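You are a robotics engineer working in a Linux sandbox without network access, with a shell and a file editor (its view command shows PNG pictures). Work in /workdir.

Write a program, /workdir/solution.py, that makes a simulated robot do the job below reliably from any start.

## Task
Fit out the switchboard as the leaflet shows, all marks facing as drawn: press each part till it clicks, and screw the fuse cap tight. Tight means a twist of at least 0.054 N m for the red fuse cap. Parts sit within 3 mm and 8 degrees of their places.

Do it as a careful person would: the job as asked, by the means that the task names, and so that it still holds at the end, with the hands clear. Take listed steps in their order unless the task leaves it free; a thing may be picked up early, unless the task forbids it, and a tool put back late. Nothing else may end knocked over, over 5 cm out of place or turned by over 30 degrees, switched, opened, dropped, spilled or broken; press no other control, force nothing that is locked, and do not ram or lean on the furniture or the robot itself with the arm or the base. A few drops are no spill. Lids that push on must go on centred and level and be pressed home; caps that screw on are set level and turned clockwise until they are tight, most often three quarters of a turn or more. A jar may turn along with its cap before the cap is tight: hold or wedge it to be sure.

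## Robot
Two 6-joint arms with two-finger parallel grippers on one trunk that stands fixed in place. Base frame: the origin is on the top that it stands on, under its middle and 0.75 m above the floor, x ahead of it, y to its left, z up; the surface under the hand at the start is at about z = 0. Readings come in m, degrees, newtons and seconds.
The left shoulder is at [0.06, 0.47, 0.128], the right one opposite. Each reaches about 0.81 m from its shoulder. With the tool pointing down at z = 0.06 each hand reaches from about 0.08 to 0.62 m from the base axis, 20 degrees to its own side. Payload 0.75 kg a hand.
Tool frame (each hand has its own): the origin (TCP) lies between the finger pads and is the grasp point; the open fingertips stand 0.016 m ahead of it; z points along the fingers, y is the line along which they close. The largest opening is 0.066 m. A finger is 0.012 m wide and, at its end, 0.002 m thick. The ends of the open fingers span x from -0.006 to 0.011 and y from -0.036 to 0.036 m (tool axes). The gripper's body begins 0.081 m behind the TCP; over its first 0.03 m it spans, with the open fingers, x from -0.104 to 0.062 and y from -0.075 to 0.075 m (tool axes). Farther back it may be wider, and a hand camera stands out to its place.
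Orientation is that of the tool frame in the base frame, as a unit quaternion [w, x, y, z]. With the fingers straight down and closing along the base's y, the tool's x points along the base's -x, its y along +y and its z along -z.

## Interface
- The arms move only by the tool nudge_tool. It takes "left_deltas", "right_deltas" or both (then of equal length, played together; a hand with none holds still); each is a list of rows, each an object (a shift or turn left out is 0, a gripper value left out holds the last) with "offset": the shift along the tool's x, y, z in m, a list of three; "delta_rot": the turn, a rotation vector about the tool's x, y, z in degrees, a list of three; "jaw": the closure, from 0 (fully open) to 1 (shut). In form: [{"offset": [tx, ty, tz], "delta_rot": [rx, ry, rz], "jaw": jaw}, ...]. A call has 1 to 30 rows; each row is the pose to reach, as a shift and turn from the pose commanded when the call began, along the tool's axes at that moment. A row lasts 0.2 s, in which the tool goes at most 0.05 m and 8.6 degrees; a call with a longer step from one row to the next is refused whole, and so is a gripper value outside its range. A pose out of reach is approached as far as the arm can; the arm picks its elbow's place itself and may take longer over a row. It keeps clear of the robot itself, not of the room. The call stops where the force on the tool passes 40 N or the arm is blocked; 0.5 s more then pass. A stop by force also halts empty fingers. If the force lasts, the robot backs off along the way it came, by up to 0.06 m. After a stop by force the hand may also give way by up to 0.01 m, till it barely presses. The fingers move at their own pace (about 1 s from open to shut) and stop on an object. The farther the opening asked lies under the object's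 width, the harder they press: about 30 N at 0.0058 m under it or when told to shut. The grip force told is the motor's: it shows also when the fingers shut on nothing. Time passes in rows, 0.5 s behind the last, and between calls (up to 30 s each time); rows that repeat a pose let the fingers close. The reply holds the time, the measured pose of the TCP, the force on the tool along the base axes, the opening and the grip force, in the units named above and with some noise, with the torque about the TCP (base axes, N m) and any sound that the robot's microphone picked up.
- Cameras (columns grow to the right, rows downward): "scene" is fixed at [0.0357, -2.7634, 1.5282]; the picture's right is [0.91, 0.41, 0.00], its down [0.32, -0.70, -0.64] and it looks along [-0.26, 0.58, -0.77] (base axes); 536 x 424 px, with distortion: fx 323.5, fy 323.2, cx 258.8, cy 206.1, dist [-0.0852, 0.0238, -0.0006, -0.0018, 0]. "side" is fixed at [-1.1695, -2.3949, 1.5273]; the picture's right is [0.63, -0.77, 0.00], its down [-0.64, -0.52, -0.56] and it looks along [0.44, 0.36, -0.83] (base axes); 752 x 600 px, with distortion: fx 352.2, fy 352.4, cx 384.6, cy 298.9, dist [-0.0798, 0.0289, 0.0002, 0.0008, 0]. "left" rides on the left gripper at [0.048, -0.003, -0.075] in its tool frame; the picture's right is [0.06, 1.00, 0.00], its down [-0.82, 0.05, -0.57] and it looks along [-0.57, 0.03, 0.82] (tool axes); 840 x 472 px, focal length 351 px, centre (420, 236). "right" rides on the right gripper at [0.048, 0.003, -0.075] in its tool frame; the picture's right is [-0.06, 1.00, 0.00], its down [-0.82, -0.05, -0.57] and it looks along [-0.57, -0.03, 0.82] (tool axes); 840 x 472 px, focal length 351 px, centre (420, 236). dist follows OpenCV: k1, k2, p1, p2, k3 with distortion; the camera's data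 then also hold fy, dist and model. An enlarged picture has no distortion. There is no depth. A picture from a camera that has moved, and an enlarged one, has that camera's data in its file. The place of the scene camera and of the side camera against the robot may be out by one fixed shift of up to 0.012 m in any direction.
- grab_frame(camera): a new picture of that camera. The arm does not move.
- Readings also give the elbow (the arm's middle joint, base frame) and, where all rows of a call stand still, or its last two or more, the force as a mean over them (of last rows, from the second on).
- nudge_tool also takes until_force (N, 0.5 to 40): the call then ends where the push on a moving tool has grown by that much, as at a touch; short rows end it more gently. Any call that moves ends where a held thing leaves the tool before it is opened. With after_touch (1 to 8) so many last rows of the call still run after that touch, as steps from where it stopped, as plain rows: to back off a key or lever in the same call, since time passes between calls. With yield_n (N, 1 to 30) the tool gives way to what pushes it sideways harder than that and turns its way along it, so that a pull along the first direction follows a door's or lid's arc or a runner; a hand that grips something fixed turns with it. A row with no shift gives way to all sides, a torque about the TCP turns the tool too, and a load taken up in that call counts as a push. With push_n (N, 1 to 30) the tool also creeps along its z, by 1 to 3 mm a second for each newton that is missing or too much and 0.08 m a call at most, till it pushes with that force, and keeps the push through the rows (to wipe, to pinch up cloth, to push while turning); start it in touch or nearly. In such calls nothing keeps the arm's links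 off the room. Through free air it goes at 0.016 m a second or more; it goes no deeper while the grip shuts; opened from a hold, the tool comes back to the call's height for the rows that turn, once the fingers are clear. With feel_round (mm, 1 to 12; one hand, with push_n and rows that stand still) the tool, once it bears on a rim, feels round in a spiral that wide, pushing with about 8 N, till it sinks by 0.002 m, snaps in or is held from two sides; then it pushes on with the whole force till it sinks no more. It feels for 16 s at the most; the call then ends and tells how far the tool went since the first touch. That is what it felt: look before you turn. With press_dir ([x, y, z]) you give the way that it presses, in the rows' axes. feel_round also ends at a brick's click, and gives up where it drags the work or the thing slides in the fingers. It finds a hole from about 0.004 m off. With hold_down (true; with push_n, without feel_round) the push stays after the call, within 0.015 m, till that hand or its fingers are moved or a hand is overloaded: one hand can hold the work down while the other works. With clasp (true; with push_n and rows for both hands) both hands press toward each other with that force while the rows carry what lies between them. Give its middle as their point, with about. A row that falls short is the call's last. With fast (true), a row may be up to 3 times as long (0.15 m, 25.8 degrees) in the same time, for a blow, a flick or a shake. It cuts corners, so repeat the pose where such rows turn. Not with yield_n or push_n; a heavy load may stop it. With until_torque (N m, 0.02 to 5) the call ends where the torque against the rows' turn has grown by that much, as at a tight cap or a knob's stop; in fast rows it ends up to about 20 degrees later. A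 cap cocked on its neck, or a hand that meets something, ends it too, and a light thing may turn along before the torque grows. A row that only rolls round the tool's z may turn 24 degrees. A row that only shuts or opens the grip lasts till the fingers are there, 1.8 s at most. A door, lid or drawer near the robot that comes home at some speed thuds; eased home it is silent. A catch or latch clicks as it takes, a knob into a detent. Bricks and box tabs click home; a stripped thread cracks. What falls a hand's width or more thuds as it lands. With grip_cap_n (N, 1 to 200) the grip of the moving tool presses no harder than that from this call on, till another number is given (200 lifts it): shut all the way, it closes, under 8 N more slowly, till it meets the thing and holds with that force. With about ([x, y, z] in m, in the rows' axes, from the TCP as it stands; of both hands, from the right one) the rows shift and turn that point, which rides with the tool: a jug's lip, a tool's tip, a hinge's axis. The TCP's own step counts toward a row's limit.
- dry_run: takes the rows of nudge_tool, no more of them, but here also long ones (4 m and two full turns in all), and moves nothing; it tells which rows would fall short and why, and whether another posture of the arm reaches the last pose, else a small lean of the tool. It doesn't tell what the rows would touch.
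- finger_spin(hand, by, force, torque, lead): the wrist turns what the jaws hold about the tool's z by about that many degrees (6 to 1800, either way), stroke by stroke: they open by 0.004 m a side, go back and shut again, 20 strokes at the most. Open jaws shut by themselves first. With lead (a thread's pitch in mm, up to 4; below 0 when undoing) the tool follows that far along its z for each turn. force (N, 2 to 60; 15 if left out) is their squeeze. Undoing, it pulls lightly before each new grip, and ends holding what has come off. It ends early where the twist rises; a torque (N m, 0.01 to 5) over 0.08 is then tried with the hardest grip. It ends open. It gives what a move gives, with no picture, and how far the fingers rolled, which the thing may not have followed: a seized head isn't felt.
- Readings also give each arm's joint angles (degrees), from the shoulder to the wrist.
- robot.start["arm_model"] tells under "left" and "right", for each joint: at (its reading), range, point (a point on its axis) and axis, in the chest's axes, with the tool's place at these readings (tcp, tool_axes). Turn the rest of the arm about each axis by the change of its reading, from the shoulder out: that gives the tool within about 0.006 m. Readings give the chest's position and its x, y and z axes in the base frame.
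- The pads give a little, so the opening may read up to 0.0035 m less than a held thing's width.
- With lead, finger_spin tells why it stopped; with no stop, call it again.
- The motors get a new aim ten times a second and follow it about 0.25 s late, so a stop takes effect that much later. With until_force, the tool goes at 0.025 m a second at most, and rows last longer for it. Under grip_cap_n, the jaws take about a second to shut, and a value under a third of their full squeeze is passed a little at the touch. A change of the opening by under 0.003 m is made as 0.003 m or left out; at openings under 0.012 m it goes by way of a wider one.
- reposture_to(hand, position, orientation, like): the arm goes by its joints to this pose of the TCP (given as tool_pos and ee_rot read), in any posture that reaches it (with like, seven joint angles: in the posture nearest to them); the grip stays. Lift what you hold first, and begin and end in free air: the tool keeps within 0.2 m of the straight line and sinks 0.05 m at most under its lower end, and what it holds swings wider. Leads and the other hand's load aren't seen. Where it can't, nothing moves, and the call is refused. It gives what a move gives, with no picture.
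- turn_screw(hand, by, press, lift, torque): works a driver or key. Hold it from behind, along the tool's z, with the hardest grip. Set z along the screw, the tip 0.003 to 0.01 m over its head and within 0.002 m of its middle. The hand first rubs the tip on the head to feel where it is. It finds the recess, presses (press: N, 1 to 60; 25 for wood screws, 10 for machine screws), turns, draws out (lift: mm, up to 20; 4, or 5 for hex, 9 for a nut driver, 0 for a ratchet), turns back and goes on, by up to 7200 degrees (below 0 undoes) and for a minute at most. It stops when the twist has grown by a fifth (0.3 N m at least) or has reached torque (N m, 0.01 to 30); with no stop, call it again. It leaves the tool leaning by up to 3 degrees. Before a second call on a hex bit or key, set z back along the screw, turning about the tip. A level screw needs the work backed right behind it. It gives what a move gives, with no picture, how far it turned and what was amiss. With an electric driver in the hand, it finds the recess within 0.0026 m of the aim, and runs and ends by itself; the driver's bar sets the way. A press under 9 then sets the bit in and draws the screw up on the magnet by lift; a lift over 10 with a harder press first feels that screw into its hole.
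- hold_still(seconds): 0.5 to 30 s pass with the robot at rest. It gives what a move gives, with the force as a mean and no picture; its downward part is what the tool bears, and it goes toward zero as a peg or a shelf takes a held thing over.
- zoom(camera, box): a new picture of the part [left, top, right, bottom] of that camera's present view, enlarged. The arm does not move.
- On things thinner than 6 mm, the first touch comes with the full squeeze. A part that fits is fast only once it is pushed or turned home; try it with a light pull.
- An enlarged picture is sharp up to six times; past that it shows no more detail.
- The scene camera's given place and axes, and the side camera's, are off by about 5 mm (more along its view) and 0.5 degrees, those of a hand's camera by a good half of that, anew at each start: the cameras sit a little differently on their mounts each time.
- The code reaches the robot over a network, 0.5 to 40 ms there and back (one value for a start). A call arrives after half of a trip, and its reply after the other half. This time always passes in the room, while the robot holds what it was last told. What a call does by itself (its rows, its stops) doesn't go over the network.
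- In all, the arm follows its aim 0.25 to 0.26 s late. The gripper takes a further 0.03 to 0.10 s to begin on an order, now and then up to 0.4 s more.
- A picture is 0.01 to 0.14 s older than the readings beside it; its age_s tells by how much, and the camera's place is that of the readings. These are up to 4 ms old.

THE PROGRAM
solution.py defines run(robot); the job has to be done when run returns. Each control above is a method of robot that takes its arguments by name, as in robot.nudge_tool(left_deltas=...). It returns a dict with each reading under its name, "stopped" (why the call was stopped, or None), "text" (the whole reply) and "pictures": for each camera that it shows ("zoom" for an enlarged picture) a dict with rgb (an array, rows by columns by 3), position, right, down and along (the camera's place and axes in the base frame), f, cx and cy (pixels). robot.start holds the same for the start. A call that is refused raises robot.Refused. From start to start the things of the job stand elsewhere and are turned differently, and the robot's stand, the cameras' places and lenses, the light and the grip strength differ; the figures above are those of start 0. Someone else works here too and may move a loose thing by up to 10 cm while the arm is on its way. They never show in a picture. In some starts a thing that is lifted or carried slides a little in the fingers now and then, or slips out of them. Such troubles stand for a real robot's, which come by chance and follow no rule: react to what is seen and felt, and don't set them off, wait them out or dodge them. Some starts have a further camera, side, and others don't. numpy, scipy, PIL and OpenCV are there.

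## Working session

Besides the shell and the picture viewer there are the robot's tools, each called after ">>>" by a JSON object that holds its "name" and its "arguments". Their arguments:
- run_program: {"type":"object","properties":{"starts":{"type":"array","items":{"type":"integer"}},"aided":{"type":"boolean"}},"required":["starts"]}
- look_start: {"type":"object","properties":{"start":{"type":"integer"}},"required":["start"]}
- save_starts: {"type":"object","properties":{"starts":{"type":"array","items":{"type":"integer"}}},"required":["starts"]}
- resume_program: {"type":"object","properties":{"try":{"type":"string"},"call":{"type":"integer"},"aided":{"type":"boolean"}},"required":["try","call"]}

Start 0 reads:
time_s: 0.0
left_tool_pos: [0.3425, 0.0849, 0.2341]
left_ee_rot: [-0.006, 0.003, 1.0, 0.009]
left_ft_force: [0.2, 1.2, -0.1]
left_moment: [-0.03, 0.03, -0.01]
left_gripper_width: 0.066
left_finger_force: 0.1
left_joint angles: [53.8, 27.1, 0.0, 50.3, 0.0, 104.0, 53.4]
left_elbow: [0.1721, 0.3171, 0.368]
right_tool_pos: [0.357, -0.2168, 0.2357]
right_ee_rot: [-0.007, -0.003, 1.0, -0.007]
right_ft_force: [0.0, 0.3, 0.0]
right_moment: [-0.01, 0.04, 0.01]
right_gripper_width: 0.066
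right_finger_force: 0.0
right_joint angles: [40.5, 6.8, 0.0, 80.0, -0.1, 94.3, 40.2]
right_elbow: [0.132, -0.4082, 0.4189]
chest position: [-0.0, 0.0001, 0.1278]
chest axes: [[1.0, 0.0, 0.0], [0.0, 1.0, 0.0], [0.0, 0.0, 1.0]]
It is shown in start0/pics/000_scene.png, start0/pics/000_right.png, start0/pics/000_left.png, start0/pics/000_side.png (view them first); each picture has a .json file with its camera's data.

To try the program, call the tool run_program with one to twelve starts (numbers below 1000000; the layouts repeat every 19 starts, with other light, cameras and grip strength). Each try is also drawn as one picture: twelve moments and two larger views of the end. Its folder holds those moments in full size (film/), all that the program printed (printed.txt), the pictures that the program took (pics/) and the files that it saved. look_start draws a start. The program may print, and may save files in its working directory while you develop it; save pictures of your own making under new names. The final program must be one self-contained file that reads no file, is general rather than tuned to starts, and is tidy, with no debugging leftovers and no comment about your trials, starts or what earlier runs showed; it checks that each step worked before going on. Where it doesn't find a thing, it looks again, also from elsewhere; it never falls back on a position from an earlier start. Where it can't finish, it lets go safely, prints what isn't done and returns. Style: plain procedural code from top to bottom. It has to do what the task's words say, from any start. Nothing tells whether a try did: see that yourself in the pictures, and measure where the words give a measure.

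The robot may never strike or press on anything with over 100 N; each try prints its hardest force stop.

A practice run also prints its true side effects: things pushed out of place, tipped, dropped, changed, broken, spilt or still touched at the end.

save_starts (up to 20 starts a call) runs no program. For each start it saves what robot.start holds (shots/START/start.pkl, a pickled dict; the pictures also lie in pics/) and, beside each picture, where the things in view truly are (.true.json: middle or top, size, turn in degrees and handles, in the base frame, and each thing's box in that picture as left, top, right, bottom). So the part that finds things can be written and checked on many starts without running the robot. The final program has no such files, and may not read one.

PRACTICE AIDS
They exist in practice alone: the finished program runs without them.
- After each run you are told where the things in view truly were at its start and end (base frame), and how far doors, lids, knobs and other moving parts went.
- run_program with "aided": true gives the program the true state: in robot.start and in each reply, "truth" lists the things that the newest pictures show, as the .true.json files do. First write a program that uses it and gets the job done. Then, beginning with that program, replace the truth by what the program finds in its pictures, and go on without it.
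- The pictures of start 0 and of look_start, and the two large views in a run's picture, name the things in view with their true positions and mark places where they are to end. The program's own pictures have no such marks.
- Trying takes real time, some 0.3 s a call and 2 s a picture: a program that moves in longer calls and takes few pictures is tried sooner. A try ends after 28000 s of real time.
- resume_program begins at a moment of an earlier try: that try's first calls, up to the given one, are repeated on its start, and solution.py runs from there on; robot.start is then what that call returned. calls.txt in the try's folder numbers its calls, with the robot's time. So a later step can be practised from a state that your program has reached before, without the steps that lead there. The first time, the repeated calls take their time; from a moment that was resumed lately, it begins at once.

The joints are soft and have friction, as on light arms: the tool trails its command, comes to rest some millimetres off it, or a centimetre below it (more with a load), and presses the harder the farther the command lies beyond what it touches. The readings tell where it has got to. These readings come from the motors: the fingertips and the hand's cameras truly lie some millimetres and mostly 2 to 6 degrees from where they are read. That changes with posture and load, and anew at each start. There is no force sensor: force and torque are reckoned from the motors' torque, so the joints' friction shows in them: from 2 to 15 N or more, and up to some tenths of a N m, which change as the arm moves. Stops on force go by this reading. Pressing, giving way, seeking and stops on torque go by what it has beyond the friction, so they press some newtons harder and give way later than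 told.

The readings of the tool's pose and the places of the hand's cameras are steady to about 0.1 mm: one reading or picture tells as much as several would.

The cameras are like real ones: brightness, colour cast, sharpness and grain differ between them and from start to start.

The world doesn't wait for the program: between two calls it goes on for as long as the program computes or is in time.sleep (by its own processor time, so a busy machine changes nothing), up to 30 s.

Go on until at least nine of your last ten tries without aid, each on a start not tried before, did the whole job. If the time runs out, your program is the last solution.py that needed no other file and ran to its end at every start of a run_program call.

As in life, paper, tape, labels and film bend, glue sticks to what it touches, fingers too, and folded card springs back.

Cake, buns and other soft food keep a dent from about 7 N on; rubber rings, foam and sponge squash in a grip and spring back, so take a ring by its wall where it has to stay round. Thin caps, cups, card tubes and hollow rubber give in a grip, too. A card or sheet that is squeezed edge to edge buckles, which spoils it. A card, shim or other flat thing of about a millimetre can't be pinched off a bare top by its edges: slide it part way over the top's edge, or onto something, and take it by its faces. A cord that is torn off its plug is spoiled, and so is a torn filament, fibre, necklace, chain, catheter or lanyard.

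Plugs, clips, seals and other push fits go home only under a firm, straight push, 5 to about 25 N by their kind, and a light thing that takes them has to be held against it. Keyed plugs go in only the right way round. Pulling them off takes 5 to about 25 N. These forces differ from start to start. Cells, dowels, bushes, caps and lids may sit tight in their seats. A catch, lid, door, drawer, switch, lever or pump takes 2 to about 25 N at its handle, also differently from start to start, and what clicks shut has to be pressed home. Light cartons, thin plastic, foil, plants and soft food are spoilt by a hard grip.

```bash
cd /workdir; ls -laR . | head -50; cat start0/pics/*.json; nproc; python3 -c "import cv2, scipy, numpy; print(cv2.__version__, scipy.__version__, numpy.__version__)"
```

```text
.:
total 16
drwxr-xr-x  4 agent agent 4096 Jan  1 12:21 .
drwxr-xr-x 22 root  root  4096 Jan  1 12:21 ..
drwxr-xr-x  2 agent agent 4096 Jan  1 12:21 pics
drwxr-xr-x  3 agent agent 4096 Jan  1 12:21 start0

./pics:
total 8
drwxr-xr-x 2 agent agent 4096 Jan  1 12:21 .
drwxr-xr-x 4 agent agent 4096 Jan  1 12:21 ..

./start0:
total 12
drwxr-xr-x 3 agent agent 4096 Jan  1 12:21 .
drwxr-xr-x 4 agent agent 4096 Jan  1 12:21 ..
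drwxr-xr-x 2 agent agent 4096 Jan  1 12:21 pics

./start0/pics:
total 2172
drwxr-xr-x 2 agent agent   4096 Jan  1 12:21 .
drwxr-xr-x 3 agent agent   4096 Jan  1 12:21 ..
-rw-r--r-- 1 agent agent    197 Jan  1  1970 000_left.json
-rw-r--r-- 1 agent agent 505160 Jan  1  1970 000_left.png
-rw-r--r-- 1 agent agent    198 Jan  1  1970 000_right.json
-rw-r--r-- 1 agent agent 586520 Jan  1  1970 000_right.png
-rw-r--r-- 1 agent agent    278 Jan  1  1970 000_scene.json
-rw-r--r-- 1 agent agent 377452 Jan  1  1970 000_scene.png
-rw-r--r-- 1 agent agent    276 Jan  1  1970 000_side.json
-rw-r--r-- 1 agent agent 717720 Jan  1  1970 000_side.png
{"position": [0.2955, 0.0799, 0.3104], "right": [-0.0529, 0.9984, 0.0199], "down": [0.8235, 0.0324, 0.5664], "along": [0.5648, 0.0464, -0.824], "f": 351.4, "cx": 420.0, "cy": 236.0, "age_s": 0.022}{"position": [0.3105, -0.213, 0.3114], "right": [0.0555, 0.9984, -0.0143], "down": [0.8242, -0.0377, 0.565], "along": [0.5636, -0.0431, -0.825], "f": 351.4, "cx": 420.0, "cy": 236.0, "age_s": 0.017}{"position": [0.0357, -2.7634, 1.5282], "right": [0.9118, 0.4107, 0.0], "down": [0.3165, -0.7026, -0.6374], "along": [-0.2618, 0.5811, -0.7706], "f": 323.5, "cx": 258.8, "cy": 206.1, "fy": 323.2, "dist": [-0.0852, 0.0238, -0.0006, -0.0018, 0], "model": "radial", "age_s": 0.111}{"position": [-1.1695, -2.3949, 1.5273], "right": [0.6329, -0.7742, 0.0], "down": [-0.6399, -0.5231, -0.5629], "along": [0.4358, 0.3562, -0.8265], "f": 352.2, "cx": 384.6, "cy": 298.9, "fy": 352.4, "dist": [-0.0798, 0.0289, 0.0002, 0.0008, 0], "model": "radial", "age_s": 0.1}2
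4.12.0 1.16.1 2.3.5
```

View /workdir/start0/pics/000_scene.png

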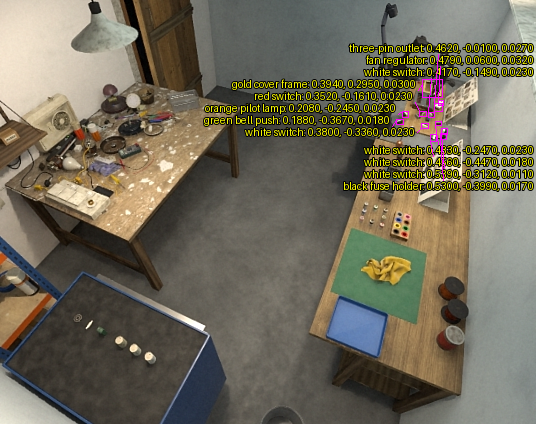

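View /workdir/start0/pics/000_right.png

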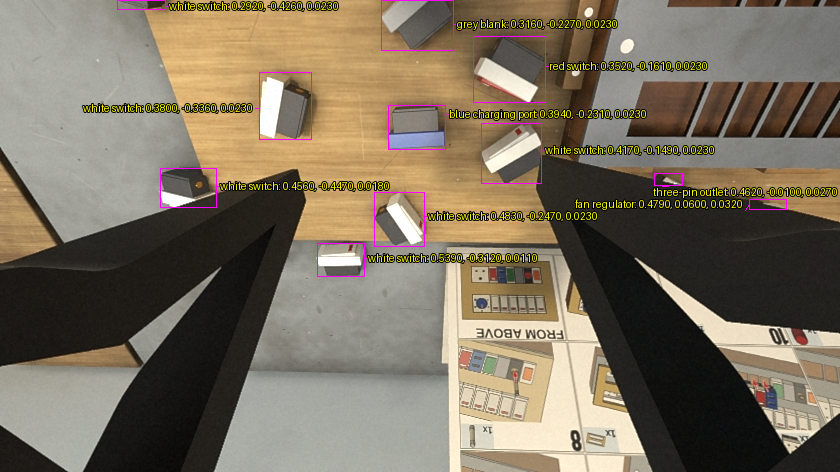

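View /workdir/start0/pics/000_left.png

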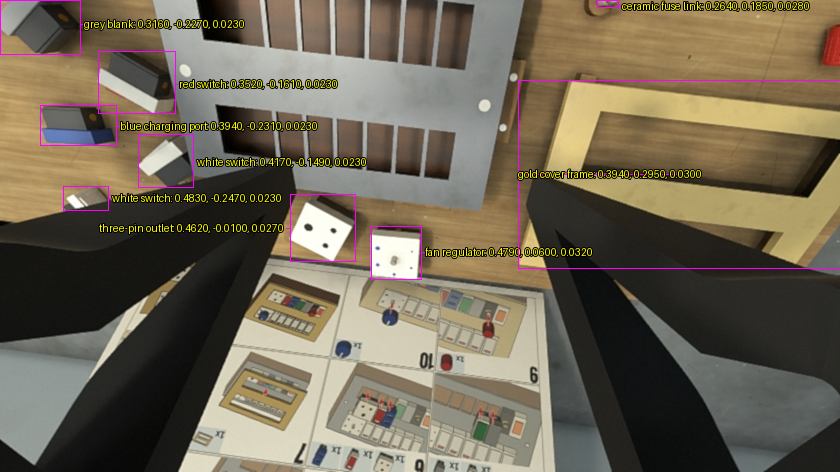

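View /workdir/start0/pics/000_side.png

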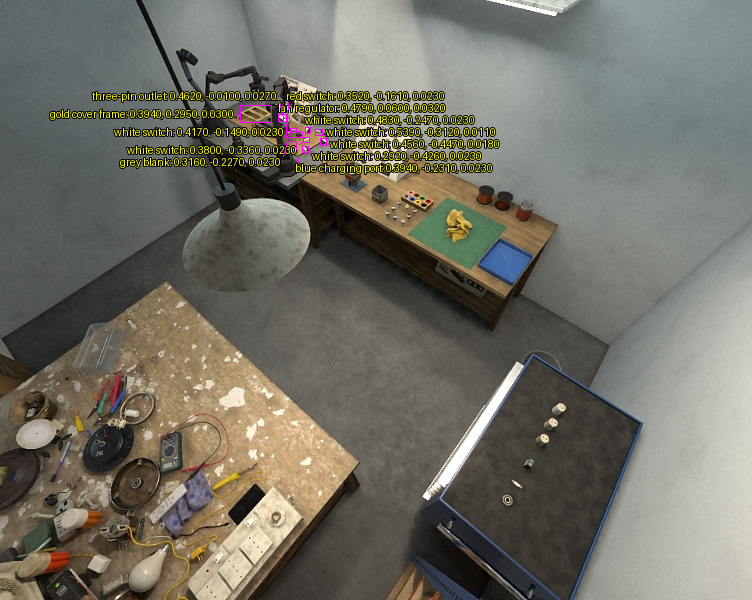

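>>> {"name": "save_starts", "arguments": {"starts": [0,1,2,3,4,5,6,7,8,9,10,11,12,13,14,15,16,17,18]}}

```text
shots/0: start.pkl, pics/000_scene.true.json, pics/000_right.true.json, pics/000_left.true.json, pics/000_side.true.json
shots/1: start.pkl, pics/000_scene.true.json, pics/000_right.true.json, pics/000_left.true.json
shots/2: start.pkl, pics/000_scene.true.json, pics/000_right.true.json, pics/000_left.true.json, pics/000_side.true.json
shots/3: start.pkl, pics/000_scene.true.json, pics/000_right.true.json, pics/000_left.true.json
shots/4: start.pkl, pics/000_scene.true.json, pics/000_right.true.json, pics/000_left.true.json, pics/000_side.true.json
shots/5: start.pkl, pics/000_scene.true.json, pics/000_right.true.json, pics/000_left.true.json, pics/000_side.true.json
shots/6: start.pkl, pics/000_scene.true.json, pics/000_right.true.json, pics/000_left.true.json
shots/7: start.pkl, pics/000_scene.true.json, pics/000_right.true.json, pics/000_left.true.json, pics/000_side.true.json
shots/8: start.pkl, pics/000_scene.true.json, pics/000_right.true.json, pics/000_left.true.json, pics/000_side.true.json
shots/9: start.pkl, pics/000_scene.true.json, pics/000_right.true.json, pics/000_left.true.json, pics/000_side.true.json
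shots/10: start.pkl, pics/000_scene.true.json, pics/000_right.true.json, pics/000_left.true.json, pics/000_side.true.json
shots/11: start.pkl, pics/000_scene.true.json, pics/000_right.true.json, pics/000_left.true.json, pics/000_side.true.json
shots/12: start.pkl, pics/000_scene.true.json, pics/000_right.true.json, pics/000_left.true.json
shots/13: start.pkl, pics/000_scene.true.json, pics/000_right.true.json, pics/000_left.true.json, pics/000_side.true.json
shots/14: start.pkl, pics/000_scene.true.json, pics/000_right.true.json, pics/000_left.true.json, pics/000_side.true.json
shots/15: start.pkl, pics/000_scene.true.json, pics/000_right.true.json, pics/000_left.true.json, pics/000_side.true.json
shots/16: start.pkl, pics/000_scene.true.json, pics/000_right.true.json, pics/000_left.true.json, pics/000_side.true.json
shots/17: start.pkl, pics/000_scene.true.json, pics/000_right.true.json, pics/000_left.true.json, pics/000_side.true.json
shots/18: start.pkl, pics/000_scene.true.json, pics/000_right.true.json, pics/000_left.true.json, pics/000_side.true.json
```

```bash
cd /workdir; ls shots/0 shots/0/pics; cat shots/0/pics/000_left.true.json; echo; cat shots/0/pics/000_scene.true.json; python3 -c "
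import pickle
s=pickle.load(open('shots/0/start.pkl','rb'))
for k,v in s.items():
    if k=='pictures':
        for c,p in v.items(): print(c,{a:(b.shape if hasattr(b,'shape') else b) for a,b in p.items()})
    else: print(k,':',v)
"
```

```text
shots/0:
pics
start.pkl

shots/0/pics:
000_left.json
000_left.png
000_left.true.json
000_right.json
000_right.png
000_right.true.json
000_scene.json
000_scene.png
000_scene.true.json
000_side.json
000_side.png
000_side.true.json
{"time_s": 0.0, "things": [{"name": "ceramic fuse link", "centre": [0.264, 0.185, 0.028], "size": [0.006, 0.006, 0.032], "yaw": -90.0, "tilt": 0, "foot_top_z": [0.012, 0.044], "box": [597, 0, 618, 7]}, {"name": "white switch", "centre": [0.483, -0.247, 0.023], "size": [0.022, 0.045, 0.033], "yaw": -61.0, "tilt": 84, "foot_top_z": [0.01, 0.035], "box": [63, 186, 108, 210]}, {"name": "white switch", "centre": [0.38, -0.336, 0.023], "size": [0.022, 0.045, 0.033], "yaw": 68.0, "tilt": 84, "foot_top_z": [0.01, 0.035]}, {"name": "white switch", "centre": [0.456, -0.447, 0.018], "size": [0.022, 0.045, 0.033], "yaw": -107.0, "tilt": 85, "foot_top_z": [-0.002, 0.037]}, {"name": "white switch", "centre": [0.292, -0.426, 0.023], "size": [0.022, 0.045, 0.033], "yaw": -15.0, "tilt": 84, "foot_top_z": [0.01, 0.035]}, {"name": "white switch", "centre": [0.417, -0.149, 0.023], "size": [0.022, 0.045, 0.033], "yaw": 34.0, "tilt": 84, "foot_top_z": [0.01, 0.035], "box": [138, 134, 193, 187]}, {"name": "white switch", "centre": [0.539, -0.312, 0.011], "size": [0.022, 0.045, 0.033], "yaw": 2.0, "tilt": 84, "foot_top_z": [-0.002, 0.023]}, {"name": "fan regulator", "centre": [0.479, 0.06, 0.032], "size": [0.044, 0.045, 0.039], "yaw": -88.0, "tilt": 0, "foot_top_z": [0.012, 0.051], "box": [371, 226, 421, 279]}, {"name": "orange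 pilot lamp", "centre": [0.208, -0.245, 0.023], "size": [0.022, 0.045, 0.03], "yaw": -143.0, "tilt": 84, "foot_top_z": [0.01, 0.035]}, {"name": "black fuse holder", "centre": [0.53, -0.399, 0.017], "size": [0.022, 0.045, 0.037], "yaw": 0.0, "tilt": 73, "foot_top_z": [-0.003, 0.038]}, {"name": "grey blank", "centre": [0.316, -0.227, 0.023], "size": [0.022, 0.045, 0.03], "yaw": 36.0, "tilt": 84, "foot_top_z": [0.01, 0.035], "box": [0, 0, 80, 54]}, {"name": "green bell push", "centre": [0.188, -0.367, 0.018], "size": [0.022, 0.045, 0.032], "yaw": -165.0, "tilt": 98, "foot_top_z": [0.0, 0.036]}, {"name": "blue charging port", "centre": [0.394, -0.231, 0.023], "size": [0.022, 0.045, 0.03], "yaw": -176.0, "tilt": 84, "foot_top_z": [0.01, 0.035], "box": [40, 105, 116, 145]}, {"name": "red switch", "centre": [0.352, -0.161, 0.023], "size": [0.022, 0.045, 0.033], "yaw": 154.0, "tilt": 84, "foot_top_z": [0.01, 0.035], "box": [98, 51, 175, 113]}, {"name": "three-pin outlet", "centre": [0.462, -0.01, 0.027], "size": [0.044, 0.045, 0.03], "yaw": 155.0, "tilt": 0, "foot_top_z": [0.012, 0.042], "box": [290, 194, 355, 261]}, {"name": "gold cover frame", "centre": [0.394, 0.295, 0.03], "size": [0.236, 0.16, 0.008], "yaw": -90.0, "tilt": 0, "foot_top_z": [0.026, 0.034], "box": [518, 80, 840, 268]}]}
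{"time_s": 0.0, "things": [{"name": "ceramic fuse link", "centre": [0.264, 0.185, 0.028], "size": [0.006, 0.006, 0.032], "yaw": -90.0, "tilt": 0, "foot_top_z": [0.012, 0.044]}, {"name": "white switch", "centre": [0.483, -0.247, 0.023], "size": [0.022, 0.045, 0.033], "yaw": -61.0, "tilt": 84, "foot_top_z": [0.01, 0.035], "box": [435, 121, 441, 125]}, {"name": "white switch", "centre": [0.38, -0.336, 0.023], "size": [0.022, 0.045, 0.033], "yaw": 68.0, "tilt": 84, "foot_top_z": [0.01, 0.035], "box": [421, 123, 428, 128]}, {"name": "white switch", "centre": [0.456, -0.447, 0.018], "size": [0.022, 0.045, 0.033], "yaw": -107.0, "tilt": 85, "foot_top_z": [-0.002, 0.037], "box": [430, 134, 436, 141]}, {"name": "white switch", "centre": [0.292, -0.426, 0.023], "size": [0.022, 0.045, 0.033], "yaw": -15.0, "tilt": 84, "foot_top_z": [0.01, 0.035]}, {"name": "white switch", "centre": [0.417, -0.149, 0.023], "size": [0.022, 0.045, 0.033], "yaw": 34.0, "tilt": 84, "foot_top_z": [0.01, 0.035], "box": [428, 112, 434, 117]}, {"name": "white switch", "centre": [0.539, -0.312, 0.011], "size": [0.022, 0.045, 0.033], "yaw": 2.0, "tilt": 84, "foot_top_z": [-0.002, 0.023], "box": [441, 128, 447, 134]}, {"name": "fan regulator", "centre": [0.479, 0.06, 0.032], "size": [0.044, 0.045, 0.039], "yaw": -88.0, "tilt": 0, "foot_top_z": [0.012, 0.051], "box": [438, 100, 443, 105]}, {"name": "orange pilot lamp", "centre": [0.208, -0.245, 0.023], "size": [0.022, 0.045, 0.03], "yaw": -143.0, "tilt": 84, "foot_top_z": [0.01, 0.035], "box": [402, 111, 408, 117]}, {"name": "black fuse holder", "centre": [0.53, -0.399, 0.017], "size": [0.022, 0.045, 0.037], "yaw": 0.0, "tilt": 73, "foot_top_z": [-0.003, 0.038], "box": [440, 133, 446, 139]}, {"name": "grey blank", "centre": [0.316, -0.227, 0.023], "size": [0.022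, 0.045, 0.03], "yaw": 36.0, "tilt": 84, "foot_top_z": [0.01, 0.035]}, {"name": "green bell push", "centre": [0.188, -0.367, 0.018], "size": [0.022, 0.045, 0.032], "yaw": -165.0, "tilt": 98, "foot_top_z": [0.0, 0.036], "box": [396, 119, 403, 124]}, {"name": "blue charging port", "centre": [0.394, -0.231, 0.023], "size": [0.022, 0.045, 0.03], "yaw": -176.0, "tilt": 84, "foot_top_z": [0.01, 0.035]}, {"name": "red switch", "centre": [0.352, -0.161, 0.023], "size": [0.022, 0.045, 0.033], "yaw": 154.0, "tilt": 84, "foot_top_z": [0.01, 0.035], "box": [419, 111, 426, 116]}, {"name": "three-pin outlet", "centre": [0.462, -0.01, 0.027], "size": [0.044, 0.045, 0.03], "yaw": 155.0, "tilt": 0, "foot_top_z": [0.012, 0.042], "box": [434, 103, 442, 111]}, {"name": "gold cover frame", "centre": [0.394, 0.295, 0.03], "size": [0.236, 0.16, 0.008], "yaw": -90.0, "tilt": 0, "foot_top_z": [0.026, 0.034], "box": [422, 79, 442, 97]}]}stopped : None
text : time_s: 0.0
left_tool_pos: [0.3425, 0.0849, 0.2341]
left_ee_rot: [-0.006, 0.003, 1.0, 0.009]
left_ft_force: [0.2, 1.2, -0.1]
left_moment: [-0.03, 0.03, -0.01]
left_gripper_width: 0.066
left_finger_force: 0.1
left_joint angles: [53.8, 27.1, 0.0, 50.3, 0.0, 104.0, 53.4]
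left_elbow: [0.1721, 0.3171, 0.368]
right_tool_pos: [0.357, -0.2168, 0.2357]
right_ee_rot: [-0.007, -0.003, 1.0, -0.007]
right_ft_force: [0.0, 0.3, 0.0]
right_moment: [-0.01, 0.04, 0.01]
right_gripper_width: 0.066
right_finger_force: 0.0
right_joint angles: [40.5, 6.8, 0.0, 80.0, -0.1, 94.3, 40.2]
right_elbow: [0.132, -0.4082, 0.4189]
chest position: [-0.0, 0.0001, 0.1278]
chest axes: [[1.0, 0.0, 0.0], [0.0, 1.0, 0.0], [0.0, 0.0, 1.0]]
time_s : 0.0
left_tool_pos : [0.3425, 0.0849, 0.2341]
left_ee_rot : [-0.006, 0.003, 1.0, 0.009]
left_ft_force : [0.2, 1.2, -0.1]
left_moment : [-0.03, 0.03, -0.01]
left_gripper_width : 0.066
left_finger_force : 0.1
left_joint angles : [53.8, 27.1, 0.0, 50.3, 0.0, 104.0, 53.4]
left_elbow : [0.1721, 0.3171, 0.368]
right_tool_pos : [0.357, -0.2168, 0.2357]
right_ee_rot : [-0.007, -0.003, 1.0, -0.007]
right_ft_force : [0.0, 0.3, 0.0]
right_moment : [-0.01, 0.04, 0.01]
right_gripper_width : 0.066
right_finger_force : 0.0
right_joint angles : [40.5, 6.8, 0.0, 80.0, -0.1, 94.3, 40.2]
right_elbow : [0.132, -0.4082, 0.4189]
chest position : [-0.0, 0.0001, 0.1278]
chest axes : [[1.0, 0.0, 0.0], [0.0, 1.0, 0.0], [0.0, 0.0, 1.0]]
scene {'position': (3,), 'right': (3,), 'down': (3,), 'along': (3,), 'f': 323.5, 'cx': 258.8, 'cy': 206.1, 'fy': 323.2, 'dist': (5,), 'model': 'radial', 'age_s': 0.111, 'rgb': (424, 536, 3)}
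right {'position': (3,), 'right': (3,), 'down': (3,), 'along': (3,), 'f': 351.4, 'cx': 420.0, 'cy': 236.0, 'age_s': 0.017, 'rgb': (472, 840, 3)}
left {'position': (3,), 'right': (3,), 'down': (3,), 'along': (3,), 'f': 351.4, 'cx': 420.0, 'cy': 236.0, 'age_s': 0.022, 'rgb': (472, 840, 3)}
side {'position': (3,), 'right': (3,), 'down': (3,), 'along': (3,), 'f': 352.2, 'cx': 384.6, 'cy': 298.9, 'fy': 352.4, 'dist': (5,), 'model': 'radial', 'age_s': 0.1, 'rgb': (600, 752, 3)}
arm_model : {'left': {'at': [53.76, 27.06, 0.0, 50.3, -0.03, 103.96, 53.36], 'range': [[-175.0, 175.0], [-104.0, 70.0], [0.0, 0.0], [2.0, 178.0], [-175.0, 175.0], [-105.0, 126.0], [-175.0, 175.0]], 'point': [[0.06, 0.47, -0.048], [0.06, 0.47, 0.0], [0.06, 0.47, 0.0], [0.172, 0.3171, 0.2401], [0.2874, 0.1598, 0.2839], [0.3451, 0.0811, 0.3057], [0.3437, 0.083, 0.201]], 'axis': [[0.0, 0.0, -1.0], [0.8065, 0.5912, 0.0], [0.0, 0.0, 0.0], [0.8065, 0.5912, 0.0], [-0.5769, 0.787, -0.2188], [0.8065, 0.5913, 0.0006], [0.0132, -0.0189, 0.9997]], 'slides': [False, False, False, False, False, False, False], 'tcp': [0.3425, 0.0848, 0.1061], 'tool_axes': [[-0.9999, 0.006, 0.0125], [0.0062, 0.9998, 0.0188], [-0.0124, 0.0189, -0.9997]]}, 'right': {'at': [40.49, 6.83, 0.0, 80.01, -0.06, 94.32, 40.16], 'range': [[-175.0, 175.0], [-104.0, 70.0], [0.0, 0.0], [2.0, 178.0], [-175.0, 175.0], [-105.0, 126.0], [-175.0, 175.0]], 'point': [[0.06, -0.47, -0.048], [0.06, -0.47, 0.0], [0.06, -0.47, 0.0], [0.1321, -0.4085, 0.2908], [0.2839, -0.2788, 0.3019], [0.3599, -0.2139, 0.3074], [0.3583, -0.2154, 0.2027]], 'axis': [[0.0, 0.0, 1.0], [-0.6494, 0.7605, 0.0], [0.0, 0.0, 0.0], [-0.6494, 0.7605, 0.0], [0.7593, 0.6484, 0.0552], [-0.6493, 0.7605, -0.001], [-0.0147, -0.0139, -0.9998]], 'slides': [False, False, False, False, False, False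, False], 'tcp': [0.357, -0.2167, 0.1077], 'tool_axes': [[-0.9999, -0.0048, 0.014], [-0.005, 0.9999, -0.0138], [-0.0139, -0.0139, -0.9998]]}}
```

```bash
cd /workdir; cat > lsthings.py <<'E'
import json,glob,sys
for s in range(19):
    seen={}
    for f in glob.glob(f'shots/{s}/pics/*.true.json'):
        d=json.load(open(f))
        for t in d['things']:
            seen[(t['name'],tuple(t.get('centre',t.get('top',[]))))]=t
        ks=[k for k in d if k not in('things','time_s')]
        if ks: print(ks)
    print('--- start',s,len(seen))
    for k,t in sorted(seen.items()):
        print('  ',{a:b for a,b in t.items() if a!='box'})
E
python3 lsthings.py | sed -e "s/'name': //; s/'centre': //; s/'foot_top_z'/ftz/" | head -130
```

```text
--- start 0 16
   {'black fuse holder', [0.53, -0.399, 0.017], 'size': [0.022, 0.045, 0.037], 'yaw': 0.0, 'tilt': 73, ftz: [-0.003, 0.038]}
   {'blue charging port', [0.394, -0.231, 0.023], 'size': [0.022, 0.045, 0.03], 'yaw': -176.0, 'tilt': 84, ftz: [0.01, 0.035]}
   {'ceramic fuse link', [0.264, 0.185, 0.028], 'size': [0.006, 0.006, 0.032], 'yaw': -90.0, 'tilt': 0, ftz: [0.012, 0.044]}
   {'fan regulator', [0.479, 0.06, 0.032], 'size': [0.044, 0.045, 0.039], 'yaw': -88.0, 'tilt': 0, ftz: [0.012, 0.051]}
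   {'gold cover frame', [0.394, 0.295, 0.03], 'size': [0.236, 0.16, 0.008], 'yaw': -90.0, 'tilt': 0, ftz: [0.026, 0.034]}
   {'green bell push', [0.188, -0.367, 0.018], 'size': [0.022, 0.045, 0.032], 'yaw': -165.0, 'tilt': 98, ftz: [0.0, 0.036]}
   {'grey blank', [0.316, -0.227, 0.023], 'size': [0.022, 0.045, 0.03], 'yaw': 36.0, 'tilt': 84, ftz: [0.01, 0.035]}
   {'orange pilot lamp', [0.208, -0.245, 0.023], 'size': [0.022, 0.045, 0.03], 'yaw': -143.0, 'tilt': 84, ftz: [0.01, 0.035]}
   {'red switch', [0.352, -0.161, 0.023], 'size': [0.022, 0.045, 0.033], 'yaw': 154.0, 'tilt': 84, ftz: [0.01, 0.035]}
   {'three-pin outlet', [0.462, -0.01, 0.027], 'size': [0.044, 0.045, 0.03], 'yaw': 155.0, 'tilt': 0, ftz: [0.012, 0.042]}
   {'white switch', [0.292, -0.426, 0.023], 'size': [0.022, 0.045, 0.033], 'yaw': -15.0, 'tilt': 84, ftz: [0.01, 0.035]}
   {'white switch', [0.38, -0.336, 0.023], 'size': [0.022, 0.045, 0.033], 'yaw': 68.0, 'tilt': 84, ftz: [0.01, 0.035]}
   {'white switch', [0.417, -0.149, 0.023], 'size': [0.022, 0.045, 0.033], 'yaw': 34.0, 'tilt': 84, ftz: [0.01, 0.035]}
   {'white switch', [0.456, -0.447, 0.018], 'size': [0.022, 0.045, 0.033], 'yaw': -107.0, 'tilt': 85, ftz: [-0.002, 0.037]}
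   {'white switch', [0.483, -0.247, 0.023], 'size': [0.022, 0.045, 0.033], 'yaw': -61.0, 'tilt': 84, ftz: [0.01, 0.035]}
   {'white switch', [0.539, -0.312, 0.011], 'size': [0.022, 0.045, 0.033], 'yaw': 2.0, 'tilt': 84, ftz: [-0.002, 0.023]}
--- start 1 16
   {'blue charging port', [0.395, -0.429, 0.023], 'size': [0.022, 0.045, 0.03], 'yaw': -157.0, 'tilt': 84, ftz: [0.01, 0.035]}
   {'ceramic fuse link', [0.264, 0.185, 0.028], 'size': [0.006, 0.006, 0.032], 'yaw': -90.0, 'tilt': 0, ftz: [0.012, 0.044]}
   {'fan regulator', [0.459, 0.113, 0.032], 'size': [0.044, 0.045, 0.039], 'yaw': -34.0, 'tilt': 0, ftz: [0.012, 0.051]}
   {'gold cover frame', [0.394, 0.295, 0.03], 'size': [0.236, 0.16, 0.008], 'yaw': -90.0, 'tilt': 0, ftz: [0.026, 0.034]}
   {'green bell push', [0.322, -0.404, 0.023], 'size': [0.022, 0.045, 0.032], 'yaw': -38.0, 'tilt': 84, ftz: [0.01, 0.035]}
   {'grey blank', [0.291, -0.348, 0.023], 'size': [0.022, 0.045, 0.03], 'yaw': 91.0, 'tilt': 84, ftz: [0.01, 0.035]}
   {'orange pilot lamp', [0.314, -0.232, 0.023], 'size': [0.022, 0.045, 0.03], 'yaw': -136.0, 'tilt': 84, ftz: [0.01, 0.035]}
   {'red switch', [0.338, -0.153, 0.023], 'size': [0.022, 0.045, 0.033], 'yaw': -37.0, 'tilt': 84, ftz: [0.01, 0.035]}
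   {'switchboard job board', [0.359, 0.01, 0.016], 'size': [0.88, 0.31, 0.032], 'yaw': -90.0, 'tilt': 0, ftz: [0.0, 0.032]}
   {'teak switchboard case', [0.334, 0.01, 0.034], 'size': [0.236, 0.16, 0.044], 'yaw': -90.0, 'tilt': 0, ftz: [0.012, 0.056]}
   {'three-pin outlet', [0.466, -0.089, 0.027], 'size': [0.044, 0.045, 0.03], 'yaw': 18.0, 'tilt': 0, ftz: [0.012, 0.042]}
   {'white switch', [0.208, -0.249, 0.023], 'size': [0.022, 0.045, 0.033], 'yaw': -41.0, 'tilt': 84, ftz: [0.01, 0.035]}
   {'white switch', [0.262, -0.146, 0.023], 'size': [0.022, 0.045, 0.033], 'yaw': -62.0, 'tilt': 84, ftz: [0.01, 0.035]}
   {'white switch', [0.483, -0.018, 0.023], 'size': [0.022, 0.045, 0.033], 'yaw': -177.0, 'tilt': 84, ftz: [0.01, 0.035]}
   {'white switch', [0.491, -0.291, 0.023], 'size': [0.022, 0.045, 0.033], 'yaw': 6.0, 'tilt': 84, ftz: [0.01, 0.035]}
   {'white switch', [0.55, -0.381, 0.015], 'size': [0.022, 0.045, 0.033], 'yaw': -1.0, 'tilt': 176, ftz: [-0.003, 0.034]}
--- start 2 16
   {'black fuse holder', [0.217, -0.106, 0.023], 'size': [0.022, 0.045, 0.037], 'yaw': -127.0, 'tilt': 90, ftz: [0.012, 0.034]}
   {'blue charging port', [0.279, -0.13, 0.023], 'size': [0.022, 0.045, 0.03], 'yaw': -88.0, 'tilt': 84, ftz: [0.01, 0.035]}
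   {'ceramic fuse link', [0.264, 0.285, 0.028], 'size': [0.006, 0.006, 0.032], 'yaw': -90.0, 'tilt': 0, ftz: [0.012, 0.044]}
   {'fan regulator', [0.472, 0.214, 0.032], 'size': [0.044, 0.045, 0.039], 'yaw': 14.0, 'tilt': 0, ftz: [0.012, 0.051]}
   {'gold cover frame', [0.394, 0.395, 0.03], 'size': [0.236, 0.16, 0.008], 'yaw': -90.0, 'tilt': 0, ftz: [0.026, 0.034]}
   {'green bell push', [0.523, -0.205, 0.02], 'size': [0.022, 0.045, 0.032], 'yaw': -11.0, 'tilt': 102, ftz: [0.0, 0.04]}
   {'grey blank', [0.413, -0.321, 0.023], 'size': [0.022, 0.045, 0.03], 'yaw': 34.0, 'tilt': 84, ftz: [0.01, 0.035]}
   {'orange pilot lamp', [0.48, -0.325, 0.023], 'size': [0.022, 0.045, 0.03], 'yaw': 62.0, 'tilt': 84, ftz: [0.01, 0.035]}
   {'red switch', [0.359, -0.08, 0.029], 'size': [0.022, 0.045, 0.033], 'yaw': 89.0, 'tilt': 0, ftz: [0.012, 0.045]}
   {'three-pin outlet', [0.471, 0.014, 0.027], 'size': [0.044, 0.045, 0.03], 'yaw': -169.0, 'tilt': 0, ftz: [0.012, 0.042]}
   {'white switch', [0.19, -0.308, 0.018], 'size': [0.022, 0.045, 0.033], 'yaw': 180.0, 'tilt': 76, ftz: [-0.004, 0.039]}
   {'white switch', [0.219, -0.048, 0.023], 'size': [0.022, 0.045, 0.033], 'yaw': 81.0, 'tilt': 84, ftz: [0.01, 0.035]}
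   {'white switch', [0.277, -0.326, 0.023], 'size': [0.022, 0.045, 0.033], 'yaw': 73.0, 'tilt': 84, ftz: [0.01, 0.035]}
   {'white switch', [0.333, -0.315, 0.023], 'size': [0.022, 0.045, 0.033], 'yaw': -25.0, 'tilt': 84, ftz: [0.01, 0.035]}
   {'white switch', [0.365, -0.233, 0.023], 'size': [0.022, 0.045, 0.033], 'yaw': 22.0, 'tilt': 84, ftz: [0.01, 0.035]}
   {'white switch', [0.482, -0.063, 0.023], 'size': [0.022, 0.045, 0.033], 'yaw': 173.0, 'tilt': 84, ftz: [0.01, 0.035]}
--- start 3 16
   {'black fuse holder', [0.381, -0.176, 0.023], 'size': [0.022, 0.045, 0.037], 'yaw': 89.0, 'tilt': 90, ftz: [0.012, 0.034]}
   {'blue charging port', [0.505, -0.272, 0.023], 'size': [0.022, 0.045, 0.03], 'yaw': 95.0, 'tilt': 84, ftz: [0.01, 0.035]}
   {'blue regulator knob', [0.193, 0.181, 0.014], 'size': [0.028, 0.028, 0.016], 'yaw': 39.0, 'tilt': 33, ftz: [-0.003, 0.032]}
   {'ceramic fuse link', [0.264, 0.285, 0.028], 'size': [0.006, 0.006, 0.032], 'yaw': -90.0, 'tilt': 0, ftz: [0.012, 0.044]}
   {'fan regulator', [0.455, 0.123, 0.032], 'size': [0.044, 0.045, 0.039], 'yaw': -90.0, 'tilt': 0, ftz: [0.012, 0.051]}
   {'gold cover frame', [0.394, 0.395, 0.03], 'size': [0.236, 0.16, 0.008], 'yaw': -90.0, 'tilt': 0, ftz: [0.026, 0.034]}
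   {'green bell push', [0.287, -0.274, 0.023], 'size': [0.022, 0.045, 0.032], 'yaw': 97.0, 'tilt': 84, ftz: [0.01, 0.035]}
   {'red switch', [0.332, -0.055, 0.023], 'size': [0.022, 0.045, 0.033], 'yaw': 1.0, 'tilt': 84, ftz: [0.01, 0.035]}
   {'teak switchboard case', [0.334, 0.11, 0.034], 'size': [0.236, 0.16, 0.044], 'yaw': -90.0, 'tilt': 0, ftz: [0.012, 0.056]}
   {'three-pin outlet', [0.465, 0.001, 0.027], 'size': [0.044, 0.045, 0.03], 'yaw': 179.0, 'tilt': 0, ftz: [0.012, 0.042]}
   {'white switch', [0.24, -0.046, 0.023], 'size': [0.022, 0.045, 0.033], 'yaw': 179.0, 'tilt': 84, ftz: [0.01, 0.035]}
   {'white switch', [0.343, -0.124, 0.023], 'size': [0.022, 0.045, 0.033], 'yaw': -130.0, 'tilt': 84, ftz: [0.01, 0.035]}
   {'white switch', [0.354, -0.288, 0.023], 'size': [0.022, 0.045, 0.033], 'yaw': -107.0, 'tilt': 84, ftz: [0.01, 0.035]}
   {'white switch', [0.408, -0.08, 0.023], 'size': [0.022, 0.045, 0.033], 'yaw': -164.0, 'tilt': 84, ftz: [0.01, 0.035]}
   {'white switch', [0.454, -0.136, 0.023], 'size': [0.022, 0.045, 0.033], 'yaw': 19.0, 'tilt': 84, ftz: [0.01, 0.035]}
   {'white switch', [0.511, -0.192, 0.023], 'size': [0.022, 0.045, 0.033], 'yaw': -12.0, 'tilt': 82, ftz: [0.009, 0.036]}
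--- start 4 16
   {'black fuse holder', [0.447, -0.391, 0.023], 'size': [0.022, 0.045, 0.037], 'yaw': 6.0, 'tilt': 90, ftz: [0.012, 0.034]}
   {'blue charging port', [0.231, -0.281, 0.023], 'size': [0.022, 0.045, 0.03], 'yaw': 38.0, 'tilt': 84, ftz: [0.01, 0.035]}
   {'fan regulator', [0.454, 0.135, 0.032], 'size': [0.044, 0.045, 0.039], 'yaw': 170.0, 'tilt': 0, ftz: [0.012, 0.051]}
   {'gold cover frame', [0.394, 0.295, 0.03], 'size': [0.236, 0.16, 0.008], 'yaw': -90.0, 'tilt': 0, ftz: [0.026, 0.034]}
   {'green bell push', [0.543, -0.399, 0.016], 'size': [0.022, 0.045, 0.032], 'yaw': 16.0, 'tilt': 180, ftz: [0.0, 0.032]}
   {'grey blank', [0.241, -0.207, 0.023], 'size': [0.022, 0.045, 0.03], 'yaw': 2.0, 'tilt': 84, ftz: [0.01, 0.035]}
   {'orange pilot lamp', [0.306, -0.427, 0.023], 'size': [0.022, 0.045, 0.03], 'yaw': -64.0, 'tilt': 84, ftz: [0.01, 0.035]}
   {'red fuse cap', [0.283, 0.378, 0.022], 'size': [0.02, 0.02, 0.024], 'yaw': 176.0, 'tilt': 89, ftz: [0.009, 0.034]}
   {'red switch', [0.381, -0.146, 0.023], 'size': [0.022, 0.045, 0.033], 'yaw': 160.0, 'tilt': 84, ftz: [0.01, 0.035]}
   {'three-pin outlet', [0.465, -0.052, 0.027], 'size': [0.044, 0.045, 0.03], 'yaw': -79.0, 'tilt': 0, ftz: [0.012, 0.042]}
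   {'white switch', [0.184, -0.102, 0.015], 'size': [0.022, 0.045, 0.033], 'yaw': 168.0, 'tilt': 112, ftz: [-0.001, 0.031]}
   {'white switch', [0.277, -0.346, 0.023], 'size': [0.022, 0.045, 0.033], 'yaw': -94.0, 'tilt': 84, ftz: [0.01, 0.035]}
   {'white switch', [0.312, -0.157, 0.023], 'size': [0.022, 0.045, 0.033], 'yaw': -147.0, 'tilt': 84, ftz: [0.01, 0.035]}
   {'white switch', [0.37, -0.218, 0.023], 'size': [0.022, 0.045, 0.033], 'yaw': -6.0, 'tilt': 84, ftz: [0.01, 0.035]}
   {'white switch', [0.48, 0.016, 0.023], 'size': [0.022, 0.045, 0.033], 'yaw': -12.0, 'tilt': 84, ftz: [0.01, 0.035]}
   {'white switch', [0.498, -0.311, 0.023], 'size': [0.022, 0.045, 0.033], 'yaw': -173.0, 'tilt': 84, ftz: [0.01, 0.035]}
--- start 5 16
   {'black fuse holder', [0.274, -0.266, 0.023], 'size': [0.022, 0.045, 0.037], 'yaw': -117.0, 'tilt': 90, ftz: [0.012, 0.034]}
   {'blue charging port', [0.498, -0.138, 0.023], 'size': [0.022, 0.045, 0.03], 'yaw': 117.0, 'tilt': 84, ftz: [0.01, 0.035]}
   {'fan regulator', [0.479, 0.16, 0.032], 'size': [0.044, 0.045, 0.039], 'yaw': -88.0, 'tilt': 0, ftz: [0.012, 0.051]}
   {'gold cover frame', [0.394, 0.395, 0.03], 'size': [0.236, 0.16, 0.008], 'yaw': -90.0, 'tilt': 0, ftz: [0.026, 0.034]}
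   {'green bell push', [0.28, -0.157, 0.023], 'size': [0.022, 0.045, 0.032], 'yaw': -106.0, 'tilt': 84, ftz: [0.01, 0.035]}
   {'grey blank', [0.21, -0.228, 0.023], 'size': [0.022, 0.045, 0.03], 'yaw': 37.0, 'tilt': 84, ftz: [0.01, 0.035]}
   {'orange pilot lamp', [0.331, -0.323, 0.023], 'size': [0.022, 0.045, 0.03], 'yaw': -161.0, 'tilt': 84, ftz: [0.01, 0.035]}
   {'red fuse cap', [0.169, 0.304, 0.01], 'size': [0.02, 0.02, 0.024], 'yaw': -118.0, 'tilt': 89, ftz: [-0.004, 0.023]}
   {'red switch', [0.376, -0.111, 0.023], 'size': [0.022, 0.045, 0.033], 'yaw': -37.0, 'tilt': 84, ftz: [0.01, 0.035]}
   {'three-pin outlet', [0.463, 0.08, 0.027], 'size': [0.044, 0.045, 0.03], 'yaw': 72.0, 'tilt': 0, ftz: [0.012, 0.042]}
   {'white switch', [0.206, 0.062, 0.023], 'size': [0.022, 0.045, 0.033], 'yaw': -81.0, 'tilt': 84, ftz: [0.01, 0.035]}
   {'white switch', [0.207, -0.11, 0.022], 'size': [0.022, 0.045, 0.033], 'yaw': -179.0, 'tilt': 78, ftz: [0.008, 0.037]}
   {'white switch', [0.254, -0.343, 0.016], 'size': [0.022, 0.045, 0.033], 'yaw': -89.0, 'tilt': 119, ftz: [-0.002, 0.034]}
   {'white switch', [0.425, -0.191, 0.023], 'size': [0.022, 0.045, 0.033], 'yaw': 166.0, 'tilt': 84, ftz: [0.01, 0.035]}
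   {'white switch', [0.459, -0.079, 0.023], 'size': [0.022, 0.045, 0.033], 'yaw': -21.0, 'tilt': 84, ftz: [0.01, 0.035]}
   {'white switch', [0.486, -0.209, 0.023], 'size': [0.022, 0.045, 0.033], 'yaw': -52.0, 'tilt': 84, ftz: [0.01, 0.035]}
--- start 6 16
   {'black fuse holder', [0.343, -0.258, 0.023], 'size': [0.022, 0.045, 0.037], 'yaw': 27.0, 'tilt': 90, ftz: [0.012, 0.034]}
   {'fan regulator', [0.467, 0.133, 0.032], 'size': [0.044, 0.045, 0.039], 'yaw': -22.0, 'tilt': 0, ftz: [0.012, 0.051]}
   {'gold cover frame', [0.394, 0.395, 0.03], 'size': [0.236, 0.16, 0.008], 'yaw': -90.0, 'tilt': 0, ftz: [0.026, 0.034]}
   {'green bell push', [0.27, -0.049, 0.023], 'size': [0.022, 0.045, 0.032], 'yaw': -155.0, 'tilt': 84, ftz: [0.01, 0.035]}
   {'grey blank', [0.275, -0.321, 0.023], 'size': [0.022, 0.045, 0.03], 'yaw': -23.0, 'tilt': 84, ftz: [0.01, 0.035]}
   {'orange pilot lamp', [0.509, -0.299, 0.023], 'size': [0.022, 0.045, 0.03], 'yaw': -145.0, 'tilt': 84, ftz: [0.01, 0.035]}
   {'red switch', [0.335, -0.058, 0.023], 'size': [0.022, 0.045, 0.033], 'yaw': 7.0, 'tilt': 84, ftz: [0.01, 0.035]}
   {'switchboard job board', [0.359, 0.11, 0.016], 'size': [0.88, 0.31, 0.032], 'yaw': -90.0, 'tilt': 0, ftz: [0.0, 0.032]}
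   {'switchboard leaflet', [0.632, 0.135, 0.133], 'size': [0.42, 0.193, 0.265], 'yaw': -90.0, 'tilt': 0, ftz: [0.0, 0.265]}
   {'teak switchboard case', [0.334, 0.11, 0.034], 'size': [0.236, 0.16, 0.044], 'yaw': -90.0, 'tilt': 0, ftz: [0.012, 0.056]}
   {'three-pin outlet', [0.46, 0.029, 0.027], 'size': [0.044, 0.045, 0.03], 'yaw': 55.0, 'tilt': 0, ftz: [0.012, 0.042]}
   {'white switch', [0.186, -0.121, 0.016], 'size': [0.022, 0.045, 0.033], 'yaw': 167.0, 'tilt': 116, ftz: [-0.001, 0.033]}
   {'white switch', [0.297, -0.134, 0.023], 'size': [0.022, 0.045, 0.033], 'yaw': -80.0, 'tilt': 84, ftz: [0.01, 0.035]}
   {'white switch', [0.408, -0.125, 0.023], 'size': [0.022, 0.045, 0.033], 'yaw': -82.0, 'tilt': 84, ftz: [0.01, 0.035]}
   {'white switch', [0.473, -0.093, 0.023], 'size': [0.022, 0.045, 0.033], 'yaw': 14.0, 'tilt': 84, ftz: [0.01, 0.035]}
   {'white switch', [0.501, -0.223, 0.023], 'size': [0.022, 0.045, 0.033], 'yaw': 37.0, 'tilt': 84, ftz: [0.01, 0.035]}
--- start 7 16
   {'black fuse holder', [0.402, -0.358, 0.023], 'size': [0.022, 0.045, 0.037], 'yaw': -116.0, 'tilt': 90, ftz: [0.012, 0.034]}
   {'blue charging port', [0.473, -0.262, 0.023], 'size': [0.022, 0.045, 0.03], 'yaw': -172.0, 'tilt': 84, ftz: [0.01, 0.035]}
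   {'fan regulator', [0.459, 0.134, 0.032], 'size': [0.044, 0.045, 0.039], 'yaw': 112.0, 'tilt': 0, ftz: [0.012, 0.051]}
   {'gold cover frame', [0.394, 0.295, 0.03], 'size': [0.236, 0.16, 0.008], 'yaw': -90.0, 'tilt': 0, ftz: [0.026, 0.034]}
   {'green bell push', [0.271, -0.41, 0.023], 'size': [0.022, 0.045, 0.032], 'yaw': -163.0, 'tilt': 84, ftz: [0.01, 0.035]}
   {'grey blank', [0.471, -0.41, 0.023], 'size': [0.022, 0.045, 0.03], 'yaw': 33.0, 'tilt': 84, ftz: [0.01, 0.035]}
   {'orange pilot lamp', [0.213, -0.024, 0.023], 'size': [0.022, 0.045, 0.03], 'yaw': 105.0, 'tilt': 84, ftz: [0.01, 0.035]}
   {'red fuse cap', [0.272, 0.378, 0.022], 'size': [0.02, 0.02, 0.024], 'yaw': -16.0, 'tilt': 90, ftz: [0.01, 0.033]}
   {'red switch', [0.345, -0.206, 0.023], 'size': [0.022, 0.045, 0.033], 'yaw': -172.0, 'tilt': 84, ftz: [0.01, 0.035]}
   {'three-pin outlet', [0.479, -0.04, 0.027], 'size': [0.044, 0.045, 0.03], 'yaw': -3.0, 'tilt': 0, ftz: [0.012, 0.042]}Traceback (most recent call last):
  File "/workdir/lsthings.py", line 12, in <module>
    print('  ',{a:b for a,b in t.items() if a!='box'})
    ~~~~~^^^^^^^^^^^^^^^^^^^^^^^^^^^^^^^^^^^^^^^^^^^^^
BrokenPipeError: [Errno 32] Broken pipe
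```

```bash
cd /workdir; mkdir -p v; python3 -c "
import cv2,numpy as np
for k,rng in enumerate([range(0,4),range(4,8),range(8,12),range(12,16),range(16,19)]):
    rows=[]
    for s in rng:
        a=cv2.imread(f'shots/{s}/pics/000_right.png');b=cv2.imread(f'shots/{s}/pics/000_left.png')
        rows.append(np.hstack([b[::-1,::-1],a[::-1,::-1]]))
    cv2.imwrite(f'v/m{k}.jpg',np.vstack(rows))
"
```

```text
(no output)
```

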